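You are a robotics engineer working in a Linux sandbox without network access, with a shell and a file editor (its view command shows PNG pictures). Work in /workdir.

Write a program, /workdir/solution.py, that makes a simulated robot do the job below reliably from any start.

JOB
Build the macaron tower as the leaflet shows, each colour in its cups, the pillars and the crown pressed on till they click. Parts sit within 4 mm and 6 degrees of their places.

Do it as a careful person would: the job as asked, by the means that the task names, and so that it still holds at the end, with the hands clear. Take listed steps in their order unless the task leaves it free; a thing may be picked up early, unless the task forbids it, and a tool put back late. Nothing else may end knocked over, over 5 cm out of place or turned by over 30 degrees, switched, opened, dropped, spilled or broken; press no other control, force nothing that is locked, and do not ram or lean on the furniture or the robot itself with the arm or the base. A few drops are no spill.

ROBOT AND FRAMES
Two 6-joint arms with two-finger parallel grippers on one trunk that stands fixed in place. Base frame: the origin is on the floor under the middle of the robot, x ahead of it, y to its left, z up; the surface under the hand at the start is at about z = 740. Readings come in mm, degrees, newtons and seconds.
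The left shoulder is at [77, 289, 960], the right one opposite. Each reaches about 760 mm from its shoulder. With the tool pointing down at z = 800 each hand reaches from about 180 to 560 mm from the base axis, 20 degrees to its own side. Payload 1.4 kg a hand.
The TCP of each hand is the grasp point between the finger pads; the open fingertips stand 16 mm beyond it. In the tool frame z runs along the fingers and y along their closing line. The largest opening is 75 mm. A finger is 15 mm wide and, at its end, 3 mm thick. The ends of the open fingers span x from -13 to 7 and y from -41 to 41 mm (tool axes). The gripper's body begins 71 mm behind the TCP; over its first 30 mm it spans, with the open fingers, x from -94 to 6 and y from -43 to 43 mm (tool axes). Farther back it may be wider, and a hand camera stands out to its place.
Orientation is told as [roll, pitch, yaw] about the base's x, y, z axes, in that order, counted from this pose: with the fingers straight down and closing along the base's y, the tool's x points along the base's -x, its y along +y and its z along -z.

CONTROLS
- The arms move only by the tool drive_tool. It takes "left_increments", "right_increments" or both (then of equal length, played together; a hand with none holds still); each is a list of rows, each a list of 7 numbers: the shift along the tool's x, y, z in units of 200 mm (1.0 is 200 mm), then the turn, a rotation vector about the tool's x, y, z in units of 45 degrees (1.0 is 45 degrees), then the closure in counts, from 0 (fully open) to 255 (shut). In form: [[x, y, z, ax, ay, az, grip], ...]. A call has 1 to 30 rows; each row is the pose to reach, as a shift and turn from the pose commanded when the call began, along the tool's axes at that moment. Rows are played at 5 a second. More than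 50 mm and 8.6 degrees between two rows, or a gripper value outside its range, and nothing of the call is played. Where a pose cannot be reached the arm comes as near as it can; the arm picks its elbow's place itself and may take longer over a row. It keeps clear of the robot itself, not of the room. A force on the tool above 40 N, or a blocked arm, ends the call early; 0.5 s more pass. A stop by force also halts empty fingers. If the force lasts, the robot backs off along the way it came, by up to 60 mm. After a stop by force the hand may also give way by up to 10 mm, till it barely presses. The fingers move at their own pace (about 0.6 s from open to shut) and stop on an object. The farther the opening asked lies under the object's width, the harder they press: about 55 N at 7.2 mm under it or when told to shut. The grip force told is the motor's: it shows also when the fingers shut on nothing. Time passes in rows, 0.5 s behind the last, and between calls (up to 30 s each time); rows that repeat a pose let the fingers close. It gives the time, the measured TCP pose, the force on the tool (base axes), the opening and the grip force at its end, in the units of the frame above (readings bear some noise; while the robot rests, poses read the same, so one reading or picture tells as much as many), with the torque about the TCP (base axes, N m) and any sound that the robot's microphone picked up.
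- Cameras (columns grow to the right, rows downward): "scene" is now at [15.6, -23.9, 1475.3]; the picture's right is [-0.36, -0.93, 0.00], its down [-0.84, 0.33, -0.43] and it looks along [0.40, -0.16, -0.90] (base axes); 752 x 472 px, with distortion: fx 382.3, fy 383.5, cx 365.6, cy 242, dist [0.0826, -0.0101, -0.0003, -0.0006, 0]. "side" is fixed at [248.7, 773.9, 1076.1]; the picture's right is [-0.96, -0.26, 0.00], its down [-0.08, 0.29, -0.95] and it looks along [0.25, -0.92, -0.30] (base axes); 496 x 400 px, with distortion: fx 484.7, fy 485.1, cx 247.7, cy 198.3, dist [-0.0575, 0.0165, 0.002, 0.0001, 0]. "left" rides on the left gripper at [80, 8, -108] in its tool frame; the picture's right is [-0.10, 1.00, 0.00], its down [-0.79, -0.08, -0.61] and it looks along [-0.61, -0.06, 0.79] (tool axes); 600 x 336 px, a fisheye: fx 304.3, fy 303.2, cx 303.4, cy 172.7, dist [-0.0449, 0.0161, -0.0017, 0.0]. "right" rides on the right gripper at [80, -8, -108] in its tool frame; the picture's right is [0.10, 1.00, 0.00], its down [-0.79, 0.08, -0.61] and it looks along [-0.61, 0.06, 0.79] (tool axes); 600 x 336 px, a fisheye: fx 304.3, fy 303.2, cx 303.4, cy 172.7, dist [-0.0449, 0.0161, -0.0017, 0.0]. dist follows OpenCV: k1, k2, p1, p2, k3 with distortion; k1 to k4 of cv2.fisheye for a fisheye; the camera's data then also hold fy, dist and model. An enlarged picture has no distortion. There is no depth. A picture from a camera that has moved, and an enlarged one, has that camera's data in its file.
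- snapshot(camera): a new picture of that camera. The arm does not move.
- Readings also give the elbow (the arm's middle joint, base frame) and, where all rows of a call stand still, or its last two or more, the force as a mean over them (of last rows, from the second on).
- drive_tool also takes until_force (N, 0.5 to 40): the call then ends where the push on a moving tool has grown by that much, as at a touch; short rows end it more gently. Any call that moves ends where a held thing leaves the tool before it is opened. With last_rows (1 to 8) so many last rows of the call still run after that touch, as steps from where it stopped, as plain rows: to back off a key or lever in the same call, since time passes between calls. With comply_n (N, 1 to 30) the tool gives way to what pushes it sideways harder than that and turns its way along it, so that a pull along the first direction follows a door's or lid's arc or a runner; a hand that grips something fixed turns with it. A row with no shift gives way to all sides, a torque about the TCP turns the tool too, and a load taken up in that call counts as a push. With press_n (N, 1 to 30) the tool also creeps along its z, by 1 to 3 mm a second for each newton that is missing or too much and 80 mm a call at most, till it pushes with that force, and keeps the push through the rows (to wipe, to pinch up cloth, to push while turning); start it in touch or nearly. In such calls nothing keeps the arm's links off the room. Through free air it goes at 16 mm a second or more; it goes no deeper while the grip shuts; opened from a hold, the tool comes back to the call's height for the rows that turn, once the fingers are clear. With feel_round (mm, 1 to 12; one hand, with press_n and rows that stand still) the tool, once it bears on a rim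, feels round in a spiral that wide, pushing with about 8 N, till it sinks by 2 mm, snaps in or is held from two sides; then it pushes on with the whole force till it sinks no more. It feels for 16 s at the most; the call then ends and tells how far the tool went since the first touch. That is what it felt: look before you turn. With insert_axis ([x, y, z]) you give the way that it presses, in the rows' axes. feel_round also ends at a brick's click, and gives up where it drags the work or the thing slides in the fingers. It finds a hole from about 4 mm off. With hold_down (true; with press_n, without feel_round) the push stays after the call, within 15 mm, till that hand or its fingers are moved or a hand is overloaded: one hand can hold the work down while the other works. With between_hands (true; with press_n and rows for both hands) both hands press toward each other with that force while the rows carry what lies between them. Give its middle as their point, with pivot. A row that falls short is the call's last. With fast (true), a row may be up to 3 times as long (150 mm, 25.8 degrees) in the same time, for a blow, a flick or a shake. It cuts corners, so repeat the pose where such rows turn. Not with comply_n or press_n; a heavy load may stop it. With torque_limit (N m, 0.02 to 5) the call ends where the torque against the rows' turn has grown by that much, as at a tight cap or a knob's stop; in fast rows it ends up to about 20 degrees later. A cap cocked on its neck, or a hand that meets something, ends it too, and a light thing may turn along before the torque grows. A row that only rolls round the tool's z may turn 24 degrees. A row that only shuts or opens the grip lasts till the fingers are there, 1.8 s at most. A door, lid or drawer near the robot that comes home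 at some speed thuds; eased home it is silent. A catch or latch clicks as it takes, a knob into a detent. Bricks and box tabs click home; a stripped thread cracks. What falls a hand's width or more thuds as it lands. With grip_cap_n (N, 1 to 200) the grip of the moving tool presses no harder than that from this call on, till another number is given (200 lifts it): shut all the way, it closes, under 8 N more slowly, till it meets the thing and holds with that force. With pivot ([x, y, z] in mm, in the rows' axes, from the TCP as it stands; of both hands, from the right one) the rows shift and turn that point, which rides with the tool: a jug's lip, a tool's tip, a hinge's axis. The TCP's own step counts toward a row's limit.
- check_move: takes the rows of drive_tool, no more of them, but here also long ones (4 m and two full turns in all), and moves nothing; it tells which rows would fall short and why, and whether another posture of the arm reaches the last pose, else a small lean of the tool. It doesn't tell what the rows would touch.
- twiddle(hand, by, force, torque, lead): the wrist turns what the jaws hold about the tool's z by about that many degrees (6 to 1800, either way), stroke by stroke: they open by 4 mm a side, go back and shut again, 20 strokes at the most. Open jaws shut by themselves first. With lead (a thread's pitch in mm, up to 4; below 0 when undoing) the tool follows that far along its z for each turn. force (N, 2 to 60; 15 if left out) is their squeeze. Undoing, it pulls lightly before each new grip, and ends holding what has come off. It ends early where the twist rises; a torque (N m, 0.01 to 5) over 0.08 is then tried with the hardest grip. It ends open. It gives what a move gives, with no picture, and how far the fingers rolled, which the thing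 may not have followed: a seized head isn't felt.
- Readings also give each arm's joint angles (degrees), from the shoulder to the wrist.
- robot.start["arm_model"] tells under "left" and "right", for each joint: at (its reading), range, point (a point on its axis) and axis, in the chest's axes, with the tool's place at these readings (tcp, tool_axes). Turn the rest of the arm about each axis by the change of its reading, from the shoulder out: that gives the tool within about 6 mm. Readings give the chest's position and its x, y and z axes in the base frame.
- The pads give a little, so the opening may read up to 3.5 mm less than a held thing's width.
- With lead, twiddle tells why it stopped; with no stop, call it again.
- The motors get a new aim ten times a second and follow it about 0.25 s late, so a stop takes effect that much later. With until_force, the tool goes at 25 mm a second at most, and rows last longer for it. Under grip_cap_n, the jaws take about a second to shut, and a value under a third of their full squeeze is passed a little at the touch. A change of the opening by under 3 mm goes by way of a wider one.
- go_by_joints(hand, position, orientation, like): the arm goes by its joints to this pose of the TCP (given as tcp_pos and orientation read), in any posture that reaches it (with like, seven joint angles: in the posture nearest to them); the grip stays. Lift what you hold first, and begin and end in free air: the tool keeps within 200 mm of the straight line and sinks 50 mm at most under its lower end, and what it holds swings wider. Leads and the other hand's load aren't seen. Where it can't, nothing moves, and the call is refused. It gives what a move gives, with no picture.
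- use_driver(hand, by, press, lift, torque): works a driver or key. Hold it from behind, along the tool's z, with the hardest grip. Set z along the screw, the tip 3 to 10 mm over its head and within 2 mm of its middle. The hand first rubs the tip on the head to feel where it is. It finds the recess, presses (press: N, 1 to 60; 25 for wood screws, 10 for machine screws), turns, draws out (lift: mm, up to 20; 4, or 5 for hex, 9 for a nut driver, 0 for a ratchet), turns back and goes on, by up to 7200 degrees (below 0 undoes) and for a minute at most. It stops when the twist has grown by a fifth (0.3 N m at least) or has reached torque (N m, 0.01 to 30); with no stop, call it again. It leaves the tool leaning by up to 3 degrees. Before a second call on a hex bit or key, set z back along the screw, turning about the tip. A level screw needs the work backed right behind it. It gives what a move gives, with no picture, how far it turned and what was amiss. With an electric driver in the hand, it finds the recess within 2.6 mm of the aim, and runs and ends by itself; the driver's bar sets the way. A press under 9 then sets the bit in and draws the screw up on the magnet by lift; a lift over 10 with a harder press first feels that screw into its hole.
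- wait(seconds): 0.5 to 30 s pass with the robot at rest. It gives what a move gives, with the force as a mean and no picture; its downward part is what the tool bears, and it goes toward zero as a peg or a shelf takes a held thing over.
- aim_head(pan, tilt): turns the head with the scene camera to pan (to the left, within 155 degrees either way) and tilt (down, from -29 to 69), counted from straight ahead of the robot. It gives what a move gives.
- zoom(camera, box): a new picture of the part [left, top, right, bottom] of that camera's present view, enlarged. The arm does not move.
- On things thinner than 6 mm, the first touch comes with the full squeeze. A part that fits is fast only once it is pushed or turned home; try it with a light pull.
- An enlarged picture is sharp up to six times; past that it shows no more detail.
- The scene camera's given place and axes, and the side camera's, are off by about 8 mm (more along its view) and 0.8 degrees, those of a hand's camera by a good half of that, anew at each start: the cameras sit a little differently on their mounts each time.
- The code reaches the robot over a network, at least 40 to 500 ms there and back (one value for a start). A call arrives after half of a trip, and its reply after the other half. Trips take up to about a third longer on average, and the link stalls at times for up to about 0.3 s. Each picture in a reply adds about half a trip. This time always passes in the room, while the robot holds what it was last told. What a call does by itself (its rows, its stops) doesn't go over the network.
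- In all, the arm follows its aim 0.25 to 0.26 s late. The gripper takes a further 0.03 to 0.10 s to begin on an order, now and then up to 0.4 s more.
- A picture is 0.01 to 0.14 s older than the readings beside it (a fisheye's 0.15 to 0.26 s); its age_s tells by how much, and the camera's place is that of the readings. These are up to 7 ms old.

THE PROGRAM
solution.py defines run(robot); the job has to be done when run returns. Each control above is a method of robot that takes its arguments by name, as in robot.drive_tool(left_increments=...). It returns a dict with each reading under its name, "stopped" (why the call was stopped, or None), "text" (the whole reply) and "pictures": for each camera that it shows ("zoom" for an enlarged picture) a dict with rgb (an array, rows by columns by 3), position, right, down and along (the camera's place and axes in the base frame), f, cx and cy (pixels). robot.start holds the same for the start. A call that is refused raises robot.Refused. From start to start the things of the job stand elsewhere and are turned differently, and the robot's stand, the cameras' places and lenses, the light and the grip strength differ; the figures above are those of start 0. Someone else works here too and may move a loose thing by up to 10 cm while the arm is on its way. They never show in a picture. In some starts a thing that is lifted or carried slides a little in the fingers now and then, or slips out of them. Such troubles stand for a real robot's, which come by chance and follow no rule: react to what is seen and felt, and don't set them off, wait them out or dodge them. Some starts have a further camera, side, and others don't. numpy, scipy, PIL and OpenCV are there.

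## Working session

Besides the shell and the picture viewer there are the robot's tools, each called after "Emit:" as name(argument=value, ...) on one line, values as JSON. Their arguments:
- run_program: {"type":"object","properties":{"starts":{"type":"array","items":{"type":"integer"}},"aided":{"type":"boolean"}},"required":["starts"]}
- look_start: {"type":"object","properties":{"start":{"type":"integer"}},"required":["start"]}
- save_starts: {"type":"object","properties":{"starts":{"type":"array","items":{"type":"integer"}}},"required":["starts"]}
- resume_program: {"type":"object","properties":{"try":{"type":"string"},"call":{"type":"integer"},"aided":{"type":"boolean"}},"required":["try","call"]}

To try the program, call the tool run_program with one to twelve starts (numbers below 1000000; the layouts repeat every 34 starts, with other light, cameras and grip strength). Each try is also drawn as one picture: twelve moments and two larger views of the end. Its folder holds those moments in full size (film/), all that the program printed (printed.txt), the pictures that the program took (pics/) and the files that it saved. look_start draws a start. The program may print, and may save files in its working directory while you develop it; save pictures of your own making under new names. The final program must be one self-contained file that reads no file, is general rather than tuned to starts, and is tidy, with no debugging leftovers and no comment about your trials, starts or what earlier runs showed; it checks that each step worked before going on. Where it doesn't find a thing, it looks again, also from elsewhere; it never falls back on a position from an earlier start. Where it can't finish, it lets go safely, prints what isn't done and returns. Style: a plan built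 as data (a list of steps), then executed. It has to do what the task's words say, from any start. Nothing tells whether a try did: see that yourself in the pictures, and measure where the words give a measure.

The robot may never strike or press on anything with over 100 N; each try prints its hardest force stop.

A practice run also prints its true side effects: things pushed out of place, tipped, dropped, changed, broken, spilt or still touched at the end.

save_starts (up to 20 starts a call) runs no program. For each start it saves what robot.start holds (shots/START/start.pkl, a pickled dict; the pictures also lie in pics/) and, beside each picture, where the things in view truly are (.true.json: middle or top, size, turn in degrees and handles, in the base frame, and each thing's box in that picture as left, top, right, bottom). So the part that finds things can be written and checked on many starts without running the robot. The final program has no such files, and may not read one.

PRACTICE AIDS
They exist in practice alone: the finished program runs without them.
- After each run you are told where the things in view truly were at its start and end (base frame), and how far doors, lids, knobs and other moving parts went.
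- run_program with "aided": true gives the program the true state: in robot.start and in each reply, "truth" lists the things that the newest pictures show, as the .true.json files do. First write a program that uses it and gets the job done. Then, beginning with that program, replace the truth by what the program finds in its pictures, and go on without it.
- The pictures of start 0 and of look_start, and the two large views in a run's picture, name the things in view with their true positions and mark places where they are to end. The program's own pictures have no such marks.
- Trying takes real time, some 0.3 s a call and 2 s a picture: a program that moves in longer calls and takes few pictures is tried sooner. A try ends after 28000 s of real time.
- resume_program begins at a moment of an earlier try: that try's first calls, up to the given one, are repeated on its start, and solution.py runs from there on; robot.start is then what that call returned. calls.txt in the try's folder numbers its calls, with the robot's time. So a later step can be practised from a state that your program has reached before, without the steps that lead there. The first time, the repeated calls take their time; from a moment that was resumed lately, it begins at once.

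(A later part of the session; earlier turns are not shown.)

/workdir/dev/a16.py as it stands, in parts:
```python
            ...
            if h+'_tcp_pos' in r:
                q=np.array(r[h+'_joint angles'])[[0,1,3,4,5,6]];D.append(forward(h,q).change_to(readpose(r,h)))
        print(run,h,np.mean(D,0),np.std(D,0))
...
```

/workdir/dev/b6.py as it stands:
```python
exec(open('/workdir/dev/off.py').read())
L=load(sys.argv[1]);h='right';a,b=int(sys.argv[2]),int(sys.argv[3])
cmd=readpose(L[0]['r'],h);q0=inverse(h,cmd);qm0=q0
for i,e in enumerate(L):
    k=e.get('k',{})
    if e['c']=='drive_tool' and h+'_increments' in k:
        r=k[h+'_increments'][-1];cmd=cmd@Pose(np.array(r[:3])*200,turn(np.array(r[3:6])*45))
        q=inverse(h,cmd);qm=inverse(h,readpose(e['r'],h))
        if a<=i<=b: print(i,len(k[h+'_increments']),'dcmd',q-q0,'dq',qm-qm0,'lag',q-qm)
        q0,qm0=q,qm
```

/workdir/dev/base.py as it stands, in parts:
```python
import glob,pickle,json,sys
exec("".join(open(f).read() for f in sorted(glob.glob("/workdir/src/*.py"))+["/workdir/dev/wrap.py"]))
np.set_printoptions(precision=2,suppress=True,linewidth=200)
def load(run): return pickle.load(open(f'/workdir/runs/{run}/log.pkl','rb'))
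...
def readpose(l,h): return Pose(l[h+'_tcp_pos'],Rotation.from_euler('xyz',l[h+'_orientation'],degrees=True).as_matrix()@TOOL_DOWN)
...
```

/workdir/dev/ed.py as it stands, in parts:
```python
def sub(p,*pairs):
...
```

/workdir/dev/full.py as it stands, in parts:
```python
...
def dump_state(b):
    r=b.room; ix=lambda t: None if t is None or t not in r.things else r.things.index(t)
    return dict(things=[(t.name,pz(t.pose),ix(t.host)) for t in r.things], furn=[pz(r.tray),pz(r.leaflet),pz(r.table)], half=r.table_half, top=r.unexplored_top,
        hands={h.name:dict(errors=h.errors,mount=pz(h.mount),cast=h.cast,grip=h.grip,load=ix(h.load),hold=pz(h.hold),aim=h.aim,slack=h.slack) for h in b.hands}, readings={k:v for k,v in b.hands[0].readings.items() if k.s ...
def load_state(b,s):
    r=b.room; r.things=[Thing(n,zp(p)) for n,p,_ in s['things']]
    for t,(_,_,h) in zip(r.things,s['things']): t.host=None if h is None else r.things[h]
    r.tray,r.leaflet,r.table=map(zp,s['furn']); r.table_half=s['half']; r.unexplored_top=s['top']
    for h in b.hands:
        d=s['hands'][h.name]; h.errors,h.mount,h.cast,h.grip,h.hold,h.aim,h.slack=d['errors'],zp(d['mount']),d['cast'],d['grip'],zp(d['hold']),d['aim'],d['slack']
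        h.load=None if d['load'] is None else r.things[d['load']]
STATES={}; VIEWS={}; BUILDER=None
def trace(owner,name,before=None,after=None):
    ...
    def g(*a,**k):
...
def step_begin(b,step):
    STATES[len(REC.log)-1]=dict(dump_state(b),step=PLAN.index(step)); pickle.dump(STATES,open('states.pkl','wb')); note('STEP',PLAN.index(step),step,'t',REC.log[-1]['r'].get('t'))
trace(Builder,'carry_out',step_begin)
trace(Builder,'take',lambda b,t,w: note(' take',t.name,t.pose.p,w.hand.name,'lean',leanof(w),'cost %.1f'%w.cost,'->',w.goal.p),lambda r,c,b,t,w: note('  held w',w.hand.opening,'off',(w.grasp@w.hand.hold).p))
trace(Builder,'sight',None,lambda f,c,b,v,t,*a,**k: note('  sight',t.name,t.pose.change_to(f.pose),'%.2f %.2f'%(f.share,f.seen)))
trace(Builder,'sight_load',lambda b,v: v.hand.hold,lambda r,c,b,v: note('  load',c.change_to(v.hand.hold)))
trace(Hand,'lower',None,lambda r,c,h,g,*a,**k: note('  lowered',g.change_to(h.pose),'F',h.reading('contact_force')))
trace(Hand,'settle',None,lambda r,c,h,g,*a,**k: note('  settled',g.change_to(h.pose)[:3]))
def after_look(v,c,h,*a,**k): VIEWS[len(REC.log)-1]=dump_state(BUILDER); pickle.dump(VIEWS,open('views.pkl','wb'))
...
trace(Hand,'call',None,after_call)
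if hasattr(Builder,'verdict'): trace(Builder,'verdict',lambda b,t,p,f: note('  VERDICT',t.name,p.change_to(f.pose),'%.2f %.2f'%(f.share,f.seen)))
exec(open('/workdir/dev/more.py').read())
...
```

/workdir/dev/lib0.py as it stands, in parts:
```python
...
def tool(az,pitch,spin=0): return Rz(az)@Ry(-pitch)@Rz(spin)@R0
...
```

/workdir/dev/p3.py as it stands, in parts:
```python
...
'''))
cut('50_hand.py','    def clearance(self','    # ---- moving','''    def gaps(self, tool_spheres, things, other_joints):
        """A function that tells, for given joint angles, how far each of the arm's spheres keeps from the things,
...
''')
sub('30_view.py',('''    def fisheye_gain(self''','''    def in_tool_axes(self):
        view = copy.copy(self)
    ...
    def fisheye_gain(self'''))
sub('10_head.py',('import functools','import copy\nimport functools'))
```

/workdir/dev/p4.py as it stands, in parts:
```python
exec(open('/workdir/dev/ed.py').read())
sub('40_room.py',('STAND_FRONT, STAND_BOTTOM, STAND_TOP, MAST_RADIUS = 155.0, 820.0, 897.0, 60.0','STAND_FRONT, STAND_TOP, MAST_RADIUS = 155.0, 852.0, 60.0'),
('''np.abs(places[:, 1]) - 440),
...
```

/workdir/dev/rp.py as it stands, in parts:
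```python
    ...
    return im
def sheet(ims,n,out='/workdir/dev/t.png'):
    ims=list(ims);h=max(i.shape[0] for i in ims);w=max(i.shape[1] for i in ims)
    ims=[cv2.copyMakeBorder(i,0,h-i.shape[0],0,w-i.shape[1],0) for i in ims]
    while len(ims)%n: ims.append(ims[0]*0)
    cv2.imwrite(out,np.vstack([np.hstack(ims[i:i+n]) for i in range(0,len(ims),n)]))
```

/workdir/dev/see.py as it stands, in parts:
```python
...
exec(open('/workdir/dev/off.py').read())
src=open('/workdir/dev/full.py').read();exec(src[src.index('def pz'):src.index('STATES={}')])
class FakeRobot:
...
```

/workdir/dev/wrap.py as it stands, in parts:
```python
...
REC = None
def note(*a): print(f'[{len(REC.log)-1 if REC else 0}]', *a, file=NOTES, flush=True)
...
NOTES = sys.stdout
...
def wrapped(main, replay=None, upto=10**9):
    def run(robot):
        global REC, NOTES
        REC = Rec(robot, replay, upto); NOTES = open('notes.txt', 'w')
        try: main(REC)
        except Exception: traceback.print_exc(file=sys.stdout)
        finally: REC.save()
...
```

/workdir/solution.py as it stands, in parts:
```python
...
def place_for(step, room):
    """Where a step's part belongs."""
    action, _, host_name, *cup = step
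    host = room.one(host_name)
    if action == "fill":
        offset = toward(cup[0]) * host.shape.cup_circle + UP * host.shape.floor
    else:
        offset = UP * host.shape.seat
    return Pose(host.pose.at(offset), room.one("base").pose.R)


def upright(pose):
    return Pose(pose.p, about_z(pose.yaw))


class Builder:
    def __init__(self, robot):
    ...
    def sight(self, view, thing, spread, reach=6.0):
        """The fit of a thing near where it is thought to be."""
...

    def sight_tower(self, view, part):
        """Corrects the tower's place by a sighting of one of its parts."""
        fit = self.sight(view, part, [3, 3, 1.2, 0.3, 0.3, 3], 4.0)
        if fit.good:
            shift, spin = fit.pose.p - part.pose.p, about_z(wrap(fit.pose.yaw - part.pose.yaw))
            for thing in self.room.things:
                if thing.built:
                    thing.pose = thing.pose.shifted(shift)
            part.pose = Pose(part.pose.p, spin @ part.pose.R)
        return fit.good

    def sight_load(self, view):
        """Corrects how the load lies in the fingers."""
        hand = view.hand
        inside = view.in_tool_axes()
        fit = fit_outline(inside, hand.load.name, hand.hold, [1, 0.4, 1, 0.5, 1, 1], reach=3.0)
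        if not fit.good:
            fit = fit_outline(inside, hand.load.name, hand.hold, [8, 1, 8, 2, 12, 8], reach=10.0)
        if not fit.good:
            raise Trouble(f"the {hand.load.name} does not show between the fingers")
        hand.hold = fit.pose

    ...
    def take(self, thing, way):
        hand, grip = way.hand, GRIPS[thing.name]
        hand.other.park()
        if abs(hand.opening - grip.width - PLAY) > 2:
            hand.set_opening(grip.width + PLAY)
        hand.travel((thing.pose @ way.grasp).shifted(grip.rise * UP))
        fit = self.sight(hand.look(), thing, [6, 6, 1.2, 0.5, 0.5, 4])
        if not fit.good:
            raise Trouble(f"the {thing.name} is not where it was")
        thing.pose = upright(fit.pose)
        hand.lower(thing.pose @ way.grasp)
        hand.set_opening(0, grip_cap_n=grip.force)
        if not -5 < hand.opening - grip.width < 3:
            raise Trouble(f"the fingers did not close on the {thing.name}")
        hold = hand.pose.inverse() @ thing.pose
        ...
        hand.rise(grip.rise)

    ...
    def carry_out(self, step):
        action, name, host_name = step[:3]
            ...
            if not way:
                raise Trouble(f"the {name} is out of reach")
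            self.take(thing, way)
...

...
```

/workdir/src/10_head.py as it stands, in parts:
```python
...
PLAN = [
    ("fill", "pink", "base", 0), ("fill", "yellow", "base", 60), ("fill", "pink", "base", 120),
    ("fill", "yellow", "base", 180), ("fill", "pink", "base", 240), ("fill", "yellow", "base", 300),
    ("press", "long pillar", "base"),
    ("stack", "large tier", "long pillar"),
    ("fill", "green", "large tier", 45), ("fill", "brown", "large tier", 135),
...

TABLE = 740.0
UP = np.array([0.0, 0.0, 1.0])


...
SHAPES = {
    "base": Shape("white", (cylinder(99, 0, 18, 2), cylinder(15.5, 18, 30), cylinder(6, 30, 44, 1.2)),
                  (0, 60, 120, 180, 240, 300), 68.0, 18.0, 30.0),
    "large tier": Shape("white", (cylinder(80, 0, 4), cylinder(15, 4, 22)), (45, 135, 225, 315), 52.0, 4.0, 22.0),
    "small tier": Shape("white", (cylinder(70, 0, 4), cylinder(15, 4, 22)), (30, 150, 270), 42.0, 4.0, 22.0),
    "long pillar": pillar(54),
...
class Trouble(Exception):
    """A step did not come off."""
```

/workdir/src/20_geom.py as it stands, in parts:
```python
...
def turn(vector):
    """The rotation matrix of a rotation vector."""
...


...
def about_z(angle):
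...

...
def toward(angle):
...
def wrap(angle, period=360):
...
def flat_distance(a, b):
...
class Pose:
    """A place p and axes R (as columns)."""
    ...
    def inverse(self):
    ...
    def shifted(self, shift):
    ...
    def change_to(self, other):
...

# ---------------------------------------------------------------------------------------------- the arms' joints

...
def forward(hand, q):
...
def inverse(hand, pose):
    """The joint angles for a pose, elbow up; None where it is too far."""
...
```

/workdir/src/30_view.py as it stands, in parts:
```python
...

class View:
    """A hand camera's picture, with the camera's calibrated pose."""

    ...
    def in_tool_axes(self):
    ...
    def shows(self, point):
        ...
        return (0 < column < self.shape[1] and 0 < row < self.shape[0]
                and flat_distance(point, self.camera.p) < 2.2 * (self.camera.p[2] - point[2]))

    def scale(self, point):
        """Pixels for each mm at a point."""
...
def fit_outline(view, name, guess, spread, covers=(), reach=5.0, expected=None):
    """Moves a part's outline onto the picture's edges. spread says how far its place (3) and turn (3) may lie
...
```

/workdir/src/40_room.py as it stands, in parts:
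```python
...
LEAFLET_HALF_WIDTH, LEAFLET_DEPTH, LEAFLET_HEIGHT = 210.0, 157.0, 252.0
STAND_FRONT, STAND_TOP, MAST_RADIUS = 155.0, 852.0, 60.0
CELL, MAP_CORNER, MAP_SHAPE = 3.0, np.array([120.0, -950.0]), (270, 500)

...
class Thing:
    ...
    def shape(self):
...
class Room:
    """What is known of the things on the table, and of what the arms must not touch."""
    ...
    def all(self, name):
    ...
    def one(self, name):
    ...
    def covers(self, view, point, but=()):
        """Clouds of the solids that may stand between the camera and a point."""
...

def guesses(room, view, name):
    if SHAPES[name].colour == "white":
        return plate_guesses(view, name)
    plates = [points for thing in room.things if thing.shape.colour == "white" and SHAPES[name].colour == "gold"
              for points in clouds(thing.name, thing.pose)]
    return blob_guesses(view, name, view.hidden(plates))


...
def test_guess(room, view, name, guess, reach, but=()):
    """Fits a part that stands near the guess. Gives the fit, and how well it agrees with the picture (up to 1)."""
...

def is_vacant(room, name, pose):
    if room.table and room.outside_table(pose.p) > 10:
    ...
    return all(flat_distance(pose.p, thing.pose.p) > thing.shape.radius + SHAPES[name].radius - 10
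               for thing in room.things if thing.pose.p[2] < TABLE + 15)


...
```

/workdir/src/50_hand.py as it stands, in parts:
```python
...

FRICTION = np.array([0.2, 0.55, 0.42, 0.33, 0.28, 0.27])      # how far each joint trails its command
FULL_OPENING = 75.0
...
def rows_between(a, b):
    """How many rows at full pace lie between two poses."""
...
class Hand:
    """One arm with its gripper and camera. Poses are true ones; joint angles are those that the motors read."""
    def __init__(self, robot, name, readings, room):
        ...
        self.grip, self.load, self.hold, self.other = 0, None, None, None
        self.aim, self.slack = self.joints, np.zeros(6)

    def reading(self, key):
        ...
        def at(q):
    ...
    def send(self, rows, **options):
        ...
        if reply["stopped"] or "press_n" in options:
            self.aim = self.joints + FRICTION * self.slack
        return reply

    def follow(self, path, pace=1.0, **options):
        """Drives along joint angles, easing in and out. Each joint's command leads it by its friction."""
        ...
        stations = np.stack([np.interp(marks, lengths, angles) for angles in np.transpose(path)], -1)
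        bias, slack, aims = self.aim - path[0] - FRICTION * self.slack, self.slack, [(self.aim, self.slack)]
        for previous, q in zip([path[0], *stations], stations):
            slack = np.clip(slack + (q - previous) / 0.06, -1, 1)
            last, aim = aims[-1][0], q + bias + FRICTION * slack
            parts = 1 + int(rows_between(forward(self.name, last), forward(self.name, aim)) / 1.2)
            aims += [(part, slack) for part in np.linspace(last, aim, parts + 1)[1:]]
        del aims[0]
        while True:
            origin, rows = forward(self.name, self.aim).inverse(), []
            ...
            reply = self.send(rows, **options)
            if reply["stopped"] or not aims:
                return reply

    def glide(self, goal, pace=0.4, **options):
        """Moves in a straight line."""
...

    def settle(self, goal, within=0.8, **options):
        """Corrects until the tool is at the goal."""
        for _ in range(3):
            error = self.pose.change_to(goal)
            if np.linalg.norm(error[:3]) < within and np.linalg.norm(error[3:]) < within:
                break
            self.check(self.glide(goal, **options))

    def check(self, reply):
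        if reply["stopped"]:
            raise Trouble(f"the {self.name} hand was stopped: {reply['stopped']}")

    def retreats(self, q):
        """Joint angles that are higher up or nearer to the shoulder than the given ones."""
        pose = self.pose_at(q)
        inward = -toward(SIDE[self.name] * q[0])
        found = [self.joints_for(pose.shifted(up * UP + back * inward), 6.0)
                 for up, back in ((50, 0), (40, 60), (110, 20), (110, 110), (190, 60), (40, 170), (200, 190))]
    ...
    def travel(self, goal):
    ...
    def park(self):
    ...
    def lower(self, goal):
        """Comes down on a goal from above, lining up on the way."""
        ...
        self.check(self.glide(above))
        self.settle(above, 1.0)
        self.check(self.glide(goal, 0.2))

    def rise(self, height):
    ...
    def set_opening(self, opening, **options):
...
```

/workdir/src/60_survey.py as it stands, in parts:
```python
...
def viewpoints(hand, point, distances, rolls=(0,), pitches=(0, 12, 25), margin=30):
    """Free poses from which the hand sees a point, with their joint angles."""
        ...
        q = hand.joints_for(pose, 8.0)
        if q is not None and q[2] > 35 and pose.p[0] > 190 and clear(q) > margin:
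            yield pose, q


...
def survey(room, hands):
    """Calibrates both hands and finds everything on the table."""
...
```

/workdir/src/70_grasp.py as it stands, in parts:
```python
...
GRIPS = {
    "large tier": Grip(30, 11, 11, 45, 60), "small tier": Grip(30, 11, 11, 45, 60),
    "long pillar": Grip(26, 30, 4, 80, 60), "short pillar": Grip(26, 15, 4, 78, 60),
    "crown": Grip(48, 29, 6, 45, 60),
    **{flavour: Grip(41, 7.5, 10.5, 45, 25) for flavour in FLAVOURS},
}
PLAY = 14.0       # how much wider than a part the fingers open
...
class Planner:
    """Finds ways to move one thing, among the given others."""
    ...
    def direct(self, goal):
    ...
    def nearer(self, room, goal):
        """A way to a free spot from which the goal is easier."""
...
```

Emit:
run_program(starts=[31,0])

```text
start 31: the program ran to its end; ended at 36 s after 32 calls; force stops 0; side effects: none; picture: runs/016_start31/film.png
truly, at the start (base frame, mm): tower base middle [289.0, -247.0, 762.0], turned 179.0 degrees; large tier middle [303.0, -618.0, 751.0], turned -102.0 degrees; small tier middle [515.0, -674.0, 751.0], turned 20.0 degrees; pink display macaron middle [187.0, -77.0, 755.0], turned 77.0 degrees; yellow display macaron middle [360.0, 227.0, 753.0], turned -170.0 degrees; pink display macaron middle [385.0, 45.0, 757.0], turned -90.0 degrees; yellow display macaron middle [512.0, 227.0, 753.0], turned 72.0 degrees; pink display macaron middle [285.0, -20.0, 757.0], turned -159.0 degrees; yellow display macaron middle [603.0, 214.0, 753.0], turned -123.0 degrees; green display macaron middle [432.0, -45.0, 757.0], turned -3.0 degrees; brown display macaron middle [626.0, -1.0, 753.0], turned 41.0 degrees; green display macaron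 middle [542.0, 102.0, 757.0], turned -107.0 degrees; brown display macaron middle [230.0, 129.0, 757.0], turned -159.0 degrees; purple display macaron middle [344.0, 105.0, 757.0], turned -95.0 degrees; purple display macaron middle [267.0, 208.0, 753.0], turned -156.0 degrees; purple display macaron middle [426.0, -132.0, 753.0], turned -93.0 degrees
truly, at the end (base frame, mm): tower base middle [289.0, -247.0, 762.0], turned 179.0 degrees; large tier middle [303.0, -618.0, 751.0], turned -102.0 degrees; small tier middle [515.0, -674.0, 751.0], turned 20.0 degrees; pink display macaron middle [187.0, -77.0, 755.0], turned 77.0 degrees; yellow display macaron middle [360.0, 227.0, 753.0], turned -170.0 degrees; pink display macaron middle [385.0, 45.0, 757.0], turned -90.0 degrees; yellow display macaron middle [512.0, 227.0, 753.0], turned 72.0 degrees; pink display macaron middle [285.0, -20.0, 757.0], turned -159.0 degrees; yellow display macaron middle [603.0, 214.0, 753.0], turned -123.0 degrees; green display macaron middle [432.0, -45.0, 757.0], turned -3.0 degrees; brown display macaron middle [626.0, -1.0, 753.0], turned 41.0 degrees; green display macaron middle [542.0, 102.0, 757.0], turned -107.0 degrees; brown display macaron middle [230.0, 129.0, 757.0], turned -159.0 degrees; purple display macaron middle [344.0, 105.0, 757.0], turned -95.0 degrees; purple display macaron middle [267.0, 208.0, 753.0], turned -156.0 degrees; purple display macaron middle [426.0, -132.0, 753.0], turned -93.0 degrees
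Traceback (most recent call last):
  File "solution.py", line 1575, in run
    try: main(REC)
         ~~~~^^^^^
  File "solution.py", line 1591, in main
    go(q0+k); go(q0+k); go(q0+k)
    ~~^^^^^^
  File "solution.py", line 1585, in go
    h.send([[*map(float,s.p/200),*map(float,turn_of(s.R)/45),0]]*n); out.append((q,h.joints,h.readings['t'] if 0 else robot.log[-1]['r']['t']))
    ~~~~~~^^^^^^^^^^^^^^^^^^^^^^^^^^^^^^^^^^^^^^^^^^^^^^^^^^^^^^^^^
  File "solution.py", line 948, in send
    reply = self.call("drive_tool", **{f"{self.name}_increments": rows}, **options)
  File "solution.py", line 897, in call
    reply = getattr(self.robot, control)(**arguments)
  File "solution.py", line 1555, in f
    r = getattr(s.robot, c)(**k); s.log.append(dict(c=c, k=k, r=s.pack(r)))
Refused: row 1 steps farther than a row can; nothing moved
calls 32 wall 31 in robot 31

start 0: the program ran to its end; ended at 36 s after 32 calls; force stops 0; side effects: none; picture: runs/016_start0/film.png
truly, at the start (base frame, mm): tower base middle [411.0, -205.0, 762.0], turned -93.0 degrees; large tier middle [350.0, -520.0, 751.0], turned -10.0 degrees; small tier middle [588.0, -599.0, 751.0], turned 65.0 degrees; pink display macaron middle [358.0, 138.0, 757.0], turned -20.0 degrees; yellow display macaron middle [569.0, 234.0, 753.0], turned 107.0 degrees; pink display macaron middle [660.0, 197.0, 753.0], turned 171.0 degrees; yellow display macaron middle [402.0, 30.0, 757.0], turned -178.0 degrees; pink display macaron middle [438.0, -53.0, 753.0], turned 47.0 degrees; yellow display macaron middle [687.0, 12.0, 753.0], turned -34.0 degrees; green display macaron middle [424.0, 90.0, 757.0], turned -164.0 degrees; brown display macaron middle [354.0, 276.0, 753.0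], turned 60.0 degrees; green display macaron middle [675.0, 103.0, 753.0], turned -19.0 degrees; brown display macaron middle [264.0, -95.0, 753.0], turned 61.0 degrees; purple display macaron middle [271.0, 276.0, 753.0], turned 70.0 degrees; purple display macaron middle [534.0, 23.0, 757.0], turned 132.0 degrees; purple display macaron middle [536.0, 118.0, 757.0], turned 45.0 degrees
truly, at the end (base frame, mm): tower base middle [411.0, -205.0, 762.0], turned -93.0 degrees; large tier middle [350.0, -520.0, 751.0], turned -10.0 degrees; small tier middle [588.0, -599.0, 751.0], turned 65.0 degrees; pink display macaron middle [358.0, 138.0, 757.0], turned -20.0 degrees; yellow display macaron middle [569.0, 234.0, 753.0], turned 107.0 degrees; pink display macaron middle [660.0, 197.0, 753.0], turned 171.0 degrees; yellow display macaron middle [402.0, 30.0, 757.0], turned -178.0 degrees; pink display macaron middle [438.0, -53.0, 753.0], turned 47.0 degrees; yellow display macaron middle [687.0, 12.0, 753.0], turned -34.0 degrees; green display macaron middle [424.0, 90.0, 757.0], turned -164.0 degrees; brown display macaron middle [354.0, 276.0, 753.0], turned 60.0 degrees; green display macaron middle [675.0, 103.0, 753.0], turned -19.0 degrees; brown display macaron middle [264.0, -95.0, 753.0], turned 61.0 degrees; purple display macaron middle [271.0, 276.0, 753.0], turned 70.0 degrees; purple display macaron middle [534.0, 23.0, 757.0], turned 132.0 degrees; purple display macaron middle [536.0, 118.0, 757.0], turned 45.0 degrees
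Traceback (most recent call last):
  File "solution.py", line 1575, in run
    try: main(REC)
         ~~~~^^^^^
  File "solution.py", line 1591, in main
    go(q0+k); go(q0+k); go(q0+k)
    ~~^^^^^^
  File "solution.py", line 1585, in go
    h.send([[*map(float,s.p/200),*map(float,turn_of(s.R)/45),0]]*n); out.append((q,h.joints,h.readings['t'] if 0 else robot.log[-1]['r']['t']))
    ~~~~~~^^^^^^^^^^^^^^^^^^^^^^^^^^^^^^^^^^^^^^^^^^^^^^^^^^^^^^^^^
  File "solution.py", line 948, in send
    reply = self.call("drive_tool", **{f"{self.name}_increments": rows}, **options)
  File "solution.py", line 897, in call
    reply = getattr(self.robot, control)(**arguments)
  File "solution.py", line 1555, in f
    r = getattr(s.robot, c)(**k); s.log.append(dict(c=c, k=k, r=s.pack(r)))
Refused: row 1 steps farther than a row can; nothing moved
calls 32 wall 30 in robot 29
```

```bash
cd /workdir && python3 - <<'E'
import pickle,numpy as np
import matplotlib; matplotlib.use('Agg')
import matplotlib.pyplot as plt
f,ax=plt.subplots(6,2,figsize=(14,11))
for c,s in enumerate((31,0)):
    o=pickle.load(open(f'runs/016_start{s}/out.pkl','rb'));a=np.array([x[0] for x in o]);q=np.array([x[1] for x in o])
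    for j in range(6): ax[j,c].plot(a[:,j]-a[0,j],'.-',c='gray');ax[j,c].plot(q[:,j]-a[0,j],'.-');ax[j,c].plot(a[:,j]-q[:,j],'r.-');ax[j,c].grid();ax[j,c].set_ylim(-2,2)
plt.tight_layout();plt.savefig('dev/t.png',dpi=90)
E
```

```text
Traceback (most recent call last):
  File "<stdin>", line 2, in <module>
ModuleNotFoundError: No module named 'matplotlib'
```

```bash
cd /workdir && for s in 31 0; do python3 dev/b6.py 016_start$s 2 32 | sed 's/dcmd.*dq/dq/' | awk 'NR<=28' | cut -c1-120; done
```

```text
2 8 dq [-23.28  15.59   6.9  -22.84  -0.31 -38.08] lag [-0.22  0.23  0.5  -0.32 -0.1  -0.29]
3 1 dq [0. 0. 0. 0. 0. 0.] lag [-0.22  0.23  0.5  -0.32 -0.1  -0.29]
4 1 dq [ 0.    0.    0.02 -0.02  0.    0.  ] lag [-0.22  0.22  0.49 -0.3  -0.1  -0.29]
5 1 dq [-0.01 -0.01  0.01 -0.   -0.   -0.01] lag [-0.2   0.23  0.48 -0.3  -0.1  -0.27]
6 2 dq [ 0.1   0.21  0.46 -0.05  0.28  0.  ] lag [-0.15  0.32  0.32  0.05 -0.08  0.03]
7 2 dq [ 0.07  0.13  0.41  0.07  0.18 -0.03] lag [-0.07  0.49  0.21  0.29  0.05  0.36]
8 2 dq [-0.01  0.54  0.34  0.74  0.23  0.39] lag [ 0.09  0.25  0.17 -0.15  0.12  0.27]
9 2 dq [ 0.15  0.18 -0.    0.15  0.37  0.45] lag [0.09 0.38 0.48 0.   0.05 0.12]
10 2 dq [0.21 0.11 0.47 0.03 0.16 0.21] lag [0.03 0.57 0.3  0.27 0.19 0.21]
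11 2 dq [-0.12 -0.01  0.01 -0.01 -0.1  -0.02] lag [-0.    0.28 -0.01 -0.02 -0.01 -0.07]
12 2 dq [ 0.    0.08 -0.21 -0.17  0.03 -0.2 ] lag [-0.15 -0.1  -0.11 -0.15 -0.33 -0.17]
13 2 dq [-0.14 -0.03 -0.56 -0.23 -0.45 -0.24] lag [-0.16 -0.36  0.15 -0.21 -0.18 -0.23]
14 2 dq [-0.04 -0.08  0.04 -0.36 -0.08  0.07] lag [-0.28 -0.58 -0.18 -0.16 -0.4  -0.59]
15 2 dq [-0.16 -0.05 -0.28 -0.28 -0.36 -0.56] lag [-0.26 -0.83 -0.2  -0.17 -0.34 -0.33]
16 2 dq [-0.26 -0.45 -0.14 -0.32 -0.27 -0.06] lag [-0.15 -0.68 -0.37 -0.15 -0.37 -0.57]
17 2 dq [-0.04 -0.41 -0.11 -0.19 -0.38 -0.44] lag [-0.26 -0.57 -0.56 -0.26 -0.29 -0.43]
18 2 dq [-0.23 -0.17 -0.85 -0.19 -0.38 -0.43] lag [-0.18 -0.7  -0.01 -0.37 -0.22 -0.3 ]
19 2 dq [-0.15 -0.17 -0.27 -0.25 -0.1  -0.35] lag [-0.18 -0.83 -0.03 -0.42 -0.42 -0.25]
20 2 dq [-0.06 -0.31 -0.09 -0.4  -0.41 -0.36] lag [-0.27 -0.83 -0.24 -0.32 -0.31 -0.19]
21 2 dq [-0.21 -0.37 -0.21 -0.32 -0.3  -0.11] lag [-0.21 -0.76 -0.33 -0.3  -0.31 -0.38]
22 2 dq [ 0.13  0.04 -0.03  0.09  0.1   0.03] lag [-0.18 -0.5  -0.   -0.09 -0.11 -0.1 ]
23 2 dq [0.13 0.02 0.07 0.01 0.3  0.03] lag [-0.16 -0.21  0.23  0.2  -0.11  0.17]
24 2 dq [-0.01 -0.01  0.82  0.09  0.    0.19] lag [-0.    0.1  -0.3   0.42  0.19  0.28]
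25 2 dq [ 0.19  0.07 -0.1   0.43  0.42  0.59] lag [-0.05  0.33  0.11  0.29  0.06 -0.02]
26 2 dq [ 0.09 -0.02  0.23  0.29  0.19 -0.01] lag [0.01 0.65 0.17 0.3  0.18 0.29]
27 2 dq [0.11 0.46 0.3  0.44 0.18 0.41] lag [0.05 0.48 0.17 0.16 0.29 0.18]
28 2 dq [0.22 0.15 0.37 0.2  0.48 0.22] lag [-0.01  0.64  0.1   0.27  0.11  0.27]
29 2 dq [0.   0.36 0.04 0.41 0.17 0.3 ] lag [0.13 0.57 0.37 0.16 0.24 0.26]
2 5 dq [ -0.74   9.49  -0.11 -10.14   0.54 -15.84] lag [-0.07  0.42  0.13 -0.23  0.25 -0.14]
3 1 dq [-0.01 -0.01 -0.02  0.02  0.    0.09] lag [-0.06  0.43  0.14 -0.25  0.25 -0.23]
4 1 dq [ 0.    0.    0.02 -0.02  0.    0.  ] lag [-0.06  0.42  0.13 -0.23  0.25 -0.23]
5 1 dq [-0.01 -0.01  0.01 -0.   -0.   -0.01] lag [-0.05  0.43  0.12 -0.23  0.25 -0.22]
6 2 dq [ 0.07  0.19  0.34 -0.22  0.09 -0.03] lag [0.04 0.54 0.08 0.29 0.46 0.12]
7 2 dq [ 0.08  0.27  0.08  0.36  0.27 -0.02] lag [0.11 0.57 0.3  0.23 0.48 0.44]
8 2 dq [0.12 0.44 0.14 0.34 0.36 0.42] lag [0.14 0.43 0.46 0.19 0.42 0.32]
9 2 dq [0.08 0.15 0.63 0.24 0.25 0.08] lag [0.21 0.59 0.14 0.25 0.47 0.54]
10 2 dq [0.17 0.48 0.27 0.38 0.41 0.67] lag [0.19 0.4  0.17 0.16 0.36 0.17]
11 2 dq [ 0.02  0.01 -0.07 -0.05  0.01 -0.08] lag [ 0.02  0.09 -0.07 -0.09  0.05 -0.05]
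12 2 dq [-0.15 -0.04  0.03 -0.21 -0.17 -0.35] lag [ 0.02 -0.17 -0.4  -0.18 -0.08  0.  ]
13 2 dq [-0.08 -0.01 -0.57 -0.14 -0.15 -0.37] lag [-0.06 -0.46 -0.13 -0.34 -0.23  0.08]
14 2 dq [-0.14 -0.11 -0.03 -0.28 -0.28 -0.14] lag [-0.06 -0.65 -0.41 -0.36 -0.25 -0.08]
15 2 dq [-0.07 -0.34 -0.12 -0.65 -0.26 -0.07] lag [-0.15 -0.61 -0.58 -0.01 -0.3  -0.32]
16 2 dq [-0.13 -0.2  -0.68 -0.24 -0.36 -0.53] lag [-0.17 -0.72 -0.2  -0.07 -0.24 -0.09]
17 2 dq [-0.1  -0.1  -0.28 -0.12 -0.09 -0.1 ] lag [-0.22 -0.91 -0.22 -0.25 -0.45 -0.29]
18 2 dq [-0.25 -0.62 -0.25 -0.34 -0.59 -0.65] lag [-0.12 -0.59 -0.27 -0.21 -0.16  0.06]
19 2 dq [-0.12 -0.03 -0.56 -0.11 -0.19 -0.02] lag [-0.15 -0.86 -0.   -0.4  -0.27 -0.22]
20 2 dq [-0.09 -0.47  0.04 -0.27 -0.22 -0.49] lag [-0.21 -0.7  -0.34 -0.43 -0.35 -0.03]
21 2 dq [-0.09 -0.18 -0.38 -0.24 -0.29  0.11] lag [-0.26 -0.82 -0.26 -0.49 -0.36 -0.43]
22 2 dq [-0.   -0.03  0.03 -0.1  -0.01 -0.1 ] lag [-0.11 -0.49  0.01 -0.09 -0.06 -0.03]
23 2 dq [ 0.01  0.    0.22 -0.03 -0.    0.01] lag [ 0.03 -0.19  0.08  0.24  0.24  0.26]
24 2 dq [0.2  0.06 0.2  0.64 0.41 0.3 ] lag [-0.03  0.05  0.19 -0.1   0.13  0.26]
25 2 dq [ 0.05 -0.    0.36  0.13  0.12  0.45] lag [0.08 0.35 0.12 0.06 0.32 0.11]
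26 2 dq [ 0.07  0.02  0.29  0.19  0.29 -0.03] lag [0.16 0.63 0.13 0.17 0.33 0.44]
27 2 dq [0.06 0.31 0.21 0.19 0.2  0.56] lag [0.25 0.62 0.23 0.28 0.43 0.18]
28 2 dq [0.17 0.24 0.54 0.43 0.26 0.07] lag [ 0.22  0.67 -0.01  0.15  0.46  0.4 ]
29 2 dq [ 0.25  0.55 -0.1   0.47  0.47  0.55] lag [ 0.13  0.43  0.39 -0.02  0.3   0.16]
```

```bash
cd /workdir && cat > dev/b7.py <<'E'
exec(open('/workdir/dev/off.py').read())
for run in ('016_start0','016_start31','015_start0'):
    L=load(run);h='right';D=[];E=[];last=None
    for i,e in enumerate(L):
        if e['c']=='drive_tool':
            p=readpose(e['r'],h);f=inverse(h,p);c=np.array(e['r'][h+'_joint angles'])[[0,1,3,4,5,6]]
            if last is None or np.abs(c-last).max()>.15: D.append(f-c);E.append(forward(h,c).change_to(p))
            last=c
    print(run,len(D),'fine-coarse sd',np.std(D,0),'pose sd',np.std(E,0),np.mean(E,0))
L=load('016_start0');cmd=readpose(L[0]['r'],h)
for i,e in enumerate(L):
    k=e.get('k',{})
    if e['c']=='drive_tool' and h+'_increments' in k:
        r=k[h+'_increments'][-1];cmd=cmd@Pose(np.array(r[:3])*200,turn(np.array(r[3:6])*45))
        if 13<i<31: print(i,inverse(h,cmd)-np.array(e['r'][h+'_joint angles'])[[0,1,3,4,5,6]],readpose(e['r'],h).change_to(cmd))
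E
python3 dev/b7.py
```

```text
016_start0 26 fine-coarse sd [0.03 0.05 0.06 0.05 0.04 0.05] pose sd [0.21 0.2  0.19 0.04 0.05 0.05] [-0.06  0.03  0.02  0.   -0.    0.02]
016_start31 27 fine-coarse sd [0.04 0.05 0.06 0.06 0.04 0.04] pose sd [0.24 0.21 0.27 0.05 0.07 0.04] [-0.   -0.02  0.02 -0.01 -0.    0.  ]
015_start0 29 fine-coarse sd [0.04 0.06 0.09 0.07 0.04 0.05] pose sd [0.22 0.22 0.26 0.04 0.05 0.05] [ 0.05 -0.04  0.09  0.   -0.01  0.  ]
14 [-0.1  -0.74 -0.3  -0.34 -0.22 -0.12] [ 4.07  1.58  4.64  0.66 -1.27  0.01]
15 [-0.15 -0.64 -0.5  -0.04 -0.32 -0.32] [ 3.64  0.87  5.43  0.64 -1.06  0.17]
16 [-0.2  -0.84 -0.1  -0.14 -0.32 -0.12] [ 2.1   0.24  4.67  0.51 -0.87 -0.08]
17 [-0.15 -0.94 -0.2  -0.24 -0.42 -0.22] [ 3.04  0.69  5.78  0.82 -1.2   0.08]
18 [-0.1  -0.64 -0.2  -0.24 -0.22 -0.02] [ 2.77  0.61  4.24  0.46 -0.98 -0.17]
19 [-0.15 -0.84 -0.   -0.34 -0.22 -0.22] [ 2.48  0.41  4.77  0.6  -1.15  0.08]
20 [-0.2  -0.74 -0.3  -0.44 -0.32 -0.02] [ 4.08  0.9   5.16  0.75 -1.31 -0.15]
21 [-0.25 -0.84 -0.3  -0.44 -0.32 -0.42] [ 4.15  0.26  5.61  0.75 -1.42  0.2 ]
22 [-0.1  -0.54 -0.   -0.14 -0.02 -0.12] [ 0.88 -0.3   2.76  0.21 -0.53 -0.08]
23 [ 0.05 -0.14  0.1   0.26  0.28  0.18] [-1.12 -0.69  0.87 -0.25  0.07 -0.25]
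24 [-0.    0.06  0.1  -0.04  0.18  0.28] [-0.43 -0.49 -1.06 -0.15  0.1  -0.29]
25 [0.05 0.36 0.1  0.06 0.28 0.18] [-1.06 -0.71 -2.42 -0.45  0.43 -0.05]
26 [0.2  0.66 0.1  0.16 0.38 0.48] [-2.   -0.26 -3.93 -0.57  0.8  -0.29]
27 [0.35 0.56 0.3  0.16 0.48 0.28] [-2.96 -0.53 -4.07 -0.73  0.96  0.06]
28 [0.2  0.56 0.1  0.16 0.38 0.38] [-1.33 -0.12 -3.56 -0.68  0.64 -0.18]
29 [0.15 0.46 0.3  0.06 0.28 0.18] [-2.31 -0.72 -3.68 -0.52  0.67 -0.02]
30 [ 0.2   0.36  0.3  -0.04  0.38  0.48] [-2.2  -0.15 -3.35 -0.54  0.54 -0.27]
```

```bash
cd /workdir && cat > dev/p5.py <<'E'
exec(open('/workdir/dev/ed.py').read())
sub('50_hand.py',('[0.2, 0.55, 0.42, 0.33, 0.28, 0.27])      #','[0.17, 0.66, 0.32, 0.27, 0.28, 0.25])     #'),
('self.aim, self.slack = self.joints, np.zeros(6)','self.aim, self.slack, self.bias = self.joints, np.zeros(6), np.zeros(6)'),
('self.aim = self.joints + FRICTION * self.slack','self.aim = self.joints + self.bias + FRICTION * self.slack'),
('def follow(self, path, pace=1.0, **options):','def follow(self, path, pace=1.0, touching=False, **options):'),
('''        bias, slack, aims = self.aim - path[0] - FRICTION * self.slack, self.slack, [(self.aim, self.slack)]
''','''        spans, slack, aims = np.ptp(path, axis=0), self.slack, [(self.aim, self.slack)]
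'''),
('''            slack = np.clip(slack + (q - previous) / 0.06, -1, 1)
            last, aim = aims[-1][0], q + bias + FRICTION * slack
''','''            slack = np.clip(slack + (spans > 0.08) * (q - previous) / 0.03, -1, 1)
            last, aim = aims[-1][0], np.where(spans > 0.08, q + self.bias + FRICTION * slack, self.aim)
'''),
('''        del aims[0]
        while True:''','''        aims = aims[1:] + aims[-1:]
        while aims:'''),
('''            if reply["stopped"] or not aims:
                return reply
''','''            if reply["stopped"]:
                return reply
        if not touching:
            lag = self.aim - self.joints
            self.bias += 0.4 * (spans > 0.4) * (lag - FRICTION * self.slack - self.bias)
            self.bias = np.clip(self.bias, lag - FRICTION - 0.25, lag + FRICTION + 0.25)
        return reply
'''),
('''        self.settle(above, 1.0)
        self.check(self.glide(goal, 0.2))''','''        self.settle(above, 1.8)
        self.check(self.glide(goal, 0.2, touching=True))'''),
('''    def settle(self, goal, within=0.8, **options):
        """Corrects until the tool is at the goal."""
        for _ in range(3):
            error = self.pose.change_to(goal)
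            if np.linalg.norm(error[:3]) < within and np.linalg.norm(error[3:]) < within:
                break
            self.check(self.glide(goal, **options))
''','''    def settle(self, goal, within):
        """Corrects until the tool is in line with the goal."""
        for _ in range(4):
            if np.linalg.norm(self.pose.change_to(goal) * [1, 1, 0.4, 1, 1, 0.4]) < within:
                break
            self.check(self.glide(goal))
'''))
sub('30_view.py',('''                and flat_distance(point, self.camera.p) < 2.2 * (self.camera.p[2] - point[2]))''',
'''                and flat_distance(point, self.camera.p) < 2.2 * (self.camera.p[2] - point[2])
                and not stand_hides(self.camera.p, point))'''),
('''class View:''','''def stand_hides(eye, point):
    """Whether the robot's own stand lies between the eye and a thing at a point."""
    share = (STAND_FRONT + 15 - eye[0]) / max(point[0] - eye[0], 1e-6)
    _, y, z = eye + share * (point - eye)
    return 0 < share and z < STAND_TOP and abs(y) < STAND_HALF_WIDTH


class View:'''))
sub('40_room.py',('STAND_FRONT, STAND_TOP, MAST_RADIUS = 155.0, 852.0, 60.0\n',''),('- 435)','- STAND_HALF_WIDTH)'))
sub('10_head.py',('TABLE = 740.0\n','TABLE = 740.0\nSTAND_FRONT, STAND_TOP, STAND_HALF_WIDTH, MAST_RADIUS = 155.0, 852.0, 435.0, 60.0\n'))
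sub('40_room.py',('def is_vacant(room, name, pose):','def is_vacant(room, name, pose, but=()):'),
('for thing in room.things if thing.pose.p[2] < TABLE + 15)','for thing in room.things if thing.pose.p[2] < TABLE + 15 and thing not in but)'))
open('/workdir/src/40_room.py','a').write('''def sight(room, view, thing, spread, reach=6.0):
    """The fit of a thing near where it is thought to be."""
    return fit_outline(view, thing.name, thing.pose, spread, room.covers(view, thing.pose.p, [thing]), reach)


def review(room, view):
    """Takes note of loose things near the hand that have been moved."""
    unconfirmed = [thing for thing in room.things if not thing.built and thing is not view.hand.load
                   and flat_distance(thing.pose.p, view.tool.p) < 280
                   and not (view.shows(thing.pose.p) and sight(room, view, thing, [5, 5, 2, 1, 1, 4]).good)]
    for name in {thing.name for thing in unconfirmed}:
        for guess in guesses(room, view, name, unconfirmed):
            thing = min((thing for thing in unconfirmed if thing.name == name),
                        key=lambda thing: flat_distance(thing.pose.p, guess.p), default=None)
            if thing and flat_distance(thing.pose.p, guess.p) < 140 and is_vacant(room, name, guess, [thing]):
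                fit, quality = test_guess(room, view, name, guess, 9.0, [thing])
                if quality > 0.75 and fit.seen > 0.5 and view.scale(guess.p) > 0.8:
                    thing.pose = upright(fit.pose)
                    unconfirmed.remove(thing)


''')
sub('40_room.py',('def guesses(room, view, name):','def guesses(room, view, name, but=()):'),
('''for thing in room.things if thing.shape.colour == "white" and SHAPES[name].colour == "gold"
''','''for thing in room.things if thing not in but
              and thing.shape.colour == "white" and SHAPES[name].colour == "gold"
'''))
sub('20_geom.py',('''# ---------------------------------------------------------------------------------------------- the arms' joints''','''def upright(pose):
    return Pose(pose.p, about_z(pose.yaw))


# ---------------------------------------------------------------------------------------------- the arms' joints'''))
sub('60_survey.py',('''        if q is not None and q[2] > 35 and pose.p[0] > 190 and clear(q) > margin:''','''        if (q is not None and q[2] > 35 and pose.p[0] > 190 and not stand_hides(pose.at(hand.mount.p), point)
                and clear(q) > margin):'''))
E
python3 dev/p5.py; tail -c 200 src/40_room.py | cat -A | tail -4; grep -n "room.things.append(Thing(name, pose))" -A3 src/40_room.py
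cat > src/80_build.py <<'E'
# ---------------------------------------------------------------------------------------------- building

PIN_LENGTH = 14.0


def place_for(step, room):
    """Where a step's part belongs."""
    action, _, host_name, *cup = step
    host = room.one(host_name)
    if action == "fill":
        offset = toward(cup[0]) * host.shape.cup_circle + UP * host.shape.floor
    else:
        offset = UP * host.shape.seat
    return Pose(host.pose.at(offset), room.one("base").pose.R)


class Builder:
    def __init__(self, robot):
        self.room, readings = Room(), dict(robot.start)
        self.hands = right, left = [Hand(robot, name, readings, self.room) for name in ("right", "left")]
        right.other, left.other = left, right

    # ---- seeing

    def look(self, hand):
        view = hand.look()
        if hand.load:
            hand.load.pose = view.tool @ hand.hold
        review(self.room, view)
        return view

    def views_of(self, hand, thing, first):
        """Pictures of a thing: from the given pose if that may show it, then from other sides."""
        if not stand_hides(first.at(hand.mount.p), thing.pose.p):
            if np.linalg.norm(hand.pose.p - first.p) > 6:
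                hand.travel(first)
            yield self.look(hand)
        for distances, rolls in (((210, 250, 300), (0, 60, -60, 90, -90)), ((330, 400), (-70, 70, 0))):
            for pose, _ in viewpoints(hand, thing.pose.p, distances, rolls, (0, 15, -12, 30, 42), 15):
                hand.travel(pose)
                yield self.look(hand)
                break

    def locate(self, hand, thing, first):
        """Finds out just where a thing is. Gives the picture that shows it."""
        for view in self.views_of(hand, thing, first):
            fit = sight(self.room, view, thing, [5, 5, 1.5, 1, 1, 4])
            if fit.good:
                thing.pose = upright(fit.pose)
                return view
        self.room.things.remove(thing)
        raise Trouble(f"the {thing.name} is not where it was")

    def sight_tower(self, view, part):
        """Corrects the tower's place by a sighting of one of its parts."""
        fit = sight(self.room, view, part, [3, 3, 1.2, 0.3, 0.3, 3], 4.0)
        if fit.good:
            shift = fit.pose.p - part.pose.p
            for thing in self.room.things:
                if thing.built:
                    thing.pose = thing.pose.shifted(shift)
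            part.pose = upright(fit.pose)
        return fit.good

    def sight_load(self, view):
        """Corrects how the load lies in the fingers."""
        hand = view.hand
        inside = view.in_tool_axes()
        fit = fit_outline(inside, hand.load.name, hand.hold, [1, 0.4, 1, 0.5, 1, 1], reach=3.0)
        if not fit.good:
            fit = fit_outline(inside, hand.load.name, hand.hold, [8, 1, 8, 2, 12, 8], reach=10.0)
        if not fit.good:
            raise Trouble(f"the {hand.load.name} does not show between the fingers")
        hand.hold = fit.pose

    # ---- handling

    def take(self, thing, way):
        hand, grip, expected = way.hand, GRIPS[thing.name], thing.pose
        hand.other.park()
        if abs(hand.opening - grip.width - PLAY) > 2:
            hand.set_opening(grip.width + PLAY)
        self.locate(hand, thing, (expected @ way.grasp).shifted(grip.rise * UP))
        if flat_distance(expected.p, thing.pose.p) > 12 or abs(wrap(expected.yaw - thing.pose.yaw)) > 8:
            raise Trouble(f"the {thing.name} has been moved")
        grasp = thing.pose @ way.grasp
        if flat_distance(hand.pose.p, grasp.p) > 15 or rows_between(hand.pose, grasp.shifted(grip.rise * UP)) > 1:
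            hand.travel(grasp.shifted(grip.rise * UP))
        hand.lower(grasp)
        before = hand.pose
        hand.set_opening(0, grip_cap_n=grip.force)
        if not -5 < hand.opening - grip.width < 3:
            raise Trouble(f"the fingers did not close on the {thing.name}")
        hold = before.inverse() @ thing.pose
        hand.load, hand.hold, thing.host = thing, hold.shifted([0, -hold.at(UP * grip.low)[1], 0]), None
        hand.rise(grip.rise)

    def let_go(self, hand):
        thing, grip = hand.load, GRIPS[hand.load.name]
        thing.pose = upright(hand.pose @ hand.hold)
        hand.set_opening(grip.width + PLAY)
        hand.load = None
        hand.rise(grip.rise)

    def put_down(self, way):
        hand = way.hand
        hand.travel(way.goal.shifted(40 * UP) @ hand.hold.inverse())
        self.sight_load(self.look(hand))
        hand.lower(way.goal @ hand.hold.inverse())
        self.let_go(hand)

    def line_up(self, step, way, height):
        """Brings the load above its place. Gives the tool's pose with the load in that place."""
        hand, host = way.hand, self.room.one(step[2])
        hand.travel(way.goal.shifted(height * UP) @ hand.hold.inverse())
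        view = self.look(hand)
        self.sight_load(view)
        self.sight_tower(view, host)
        return Pose(place_for(step, self.room).p, way.goal.R) @ hand.hold.inverse()

    def push(self, hand, force, **options):
        return hand.send([[0, 0, 0, 0, 0, 0, hand.grip]] * 10, press_n=force,
                         insert_axis=[float(v) for v in -hand.pose.R[2]], **options)

    def fill(self, step, way):
        way.hand.lower(self.line_up(step, way, 35))

    def press(self, step, way):
        hand, goal = way.hand, self.line_up(step, way, 50)
        above = goal.shifted((PIN_LENGTH + 4) * UP)
        hand.check(hand.glide(above))
        hand.settle(above, 0.8)
        for height in (10, 4):
            hand.glide(goal.shifted(height * UP), 0.1, touching=True)
        self.push(hand, 25)

    def stack(self, step, way):
        hand, goal = way.hand, self.line_up(step, way, 60)
        above = goal.shifted((PIN_LENGTH + 22 + 4) * UP)
        hand.check(hand.glide(above))
        hand.settle(above, 0.8)
        for height in (26, 14, 0):
            hand.glide(goal.shifted(height * UP), 0.1, touching=True)

    def planner(self, thing):
        return Planner(self.hands, thing, [other for other in self.room.things if other is not thing])

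    def attempt(self, step):
        action, name, host_name = step[:3]
        while True:
            goal = place_for(step, self.room)
            loose = sorted((thing for thing in self.room.all(name) if not thing.built),
                           key=lambda thing: flat_distance(thing.pose.p, goal.p))
            thing = loose[0]
            planner = self.planner(thing)
            way = planner.direct(goal)
            if way:
                break
            way = planner.nearer(self.room, goal)
            if not way:
                raise Trouble(f"the {name} is out of reach")
            self.take(thing, way)
            self.put_down(way)
        self.take(thing, way)
        getattr(self, action)(step, way)
        self.let_go(way.hand)
        host = thing.host = self.room.one(host_name)
        view = self.locate(way.hand, thing, way.hand.pose)
        thing.host = None
        self.sight_tower(view, host)
        place = place_for(step, self.room)
        period = 360 / len(thing.shape.cups) if action == "stack" else 1
        thing.pose = Pose(thing.pose.p, about_z(place.yaw + wrap(thing.pose.yaw - place.yaw, period)))
        self.verdict(thing, place)
        thing.host = host

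    def verdict(self, thing, place):
        pass

    def recover(self):
        for hand in self.hands:
            if hand.load:
                raise Trouble("still holding")
            if hand.grip == 255:
                hand.set_opening(60)
                hand.rise(45)

    def carry_out(self, step):
        for _ in range(3):
            try:
                return self.attempt(step)
            except Trouble:
                self.recover()
        self.attempt(step)

    def build(self):
        survey(self.room, {hand.name: hand for hand in self.hands})
        base = self.room.one("base")
        base.pose = Pose(base.pose.p, about_z(-90 + wrap(base.pose.yaw + 90, 60)))
        for step in PLAN:
            self.carry_out(step)
        for hand in self.hands:
            hand.park()


def run(robot):
    Builder(robot).build()
E
python3 - <<'E'
s=open('/workdir/dev/full.py').read()
s=s.replace("aim=h.aim,slack=h.slack)","aim=h.aim,slack=h.slack,bias=h.bias.copy())").replace("        h.load=None if d['load']","        h.bias=d.get('bias',np.zeros(6)).copy(); h.load=None if d['load']")
i=s.index("trace(Builder,'sight',");j=s.index("trace(Builder,'sight_load'")
s=s[:i]+'''trace(Builder,'locate',lambda b,h,t,f:t.pose,lambda v,c,b,h,t,f: note('  located',t.name,c.change_to(t.pose)[[0,1,2,5]]))
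trace(Builder,'sight_tower',lambda b,v,t:t.pose,lambda ok,c,b,v,t: note('  tower',t.name,c.change_to(t.pose)[[0,1,2,5]],'' if ok else 'NOT SEEN'))
trace(globals(),'review',lambda r,v:{t:t.pose.p for t in r.things},lambda _,c,r,v:[note('  MOVED',t.name,c[t],t.pose.p) for t in c if flat_distance(c[t],t.pose.p)>6])
trace(Builder,'attempt')
trace(Hand,'glide',None,lambda r,c,h,g,*a,**k: note('  touch',g.change_to(h.pose),'F',h.reading('contact_force')) if k.get('touching') else 0)
'''+s[j:]
s=s.replace("trace(Hand,'lower',None,lambda r,c,h,g,*a,**k: note('  lowered',g.change_to(h.pose),'F',h.reading('contact_force')))\n","")
s=s.replace("trace(Hand,'settle',None,lambda r,c,h,g,*a,**k: note('  settled',g.change_to(h.pose)[:3]))","trace(Hand,'settle',lambda *a:len(REC.log),lambda r,c,h,g,*a,**k: note('  settled',len(REC.log)-c,g.change_to(h.pose)[:3]))")
s=s.replace("lambda b,t,p,f: note('  VERDICT',t.name,p.change_to(f.pose),'%.2f %.2f'%(f.share,f.seen))","lambda b,t,p: note('  VERDICT',t.name,p.change_to(t.pose)[[0,1,2,5]])")
s=s.replace("REC.log[-1]['r'].get('t')","max(e['r'].get('t') or 0 for e in REC.log[-5:])")
open('/workdir/dev/full.py','w').write(s)
s=open('/workdir/dev/wrap.py').read()
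s=s.replace("except Exception: traceback.print_exc(file=sys.stdout)","except Exception as e: traceback.print_exc(file=NOTES); NOTES.flush(); print('EXC',repr(e))")
open('/workdir/dev/wrap.py','w').write(s)
E
./build.sh dev/full.py
```

```text
                    thing.pose = upright(fit.pose)$
                    unconfirmed.remove(thing)$
$
$
288:                room.things.append(Thing(name, pose))
289-
290-
291-def sight(room, view, thing, spread, reach=6.0):
1708 solution.py
```

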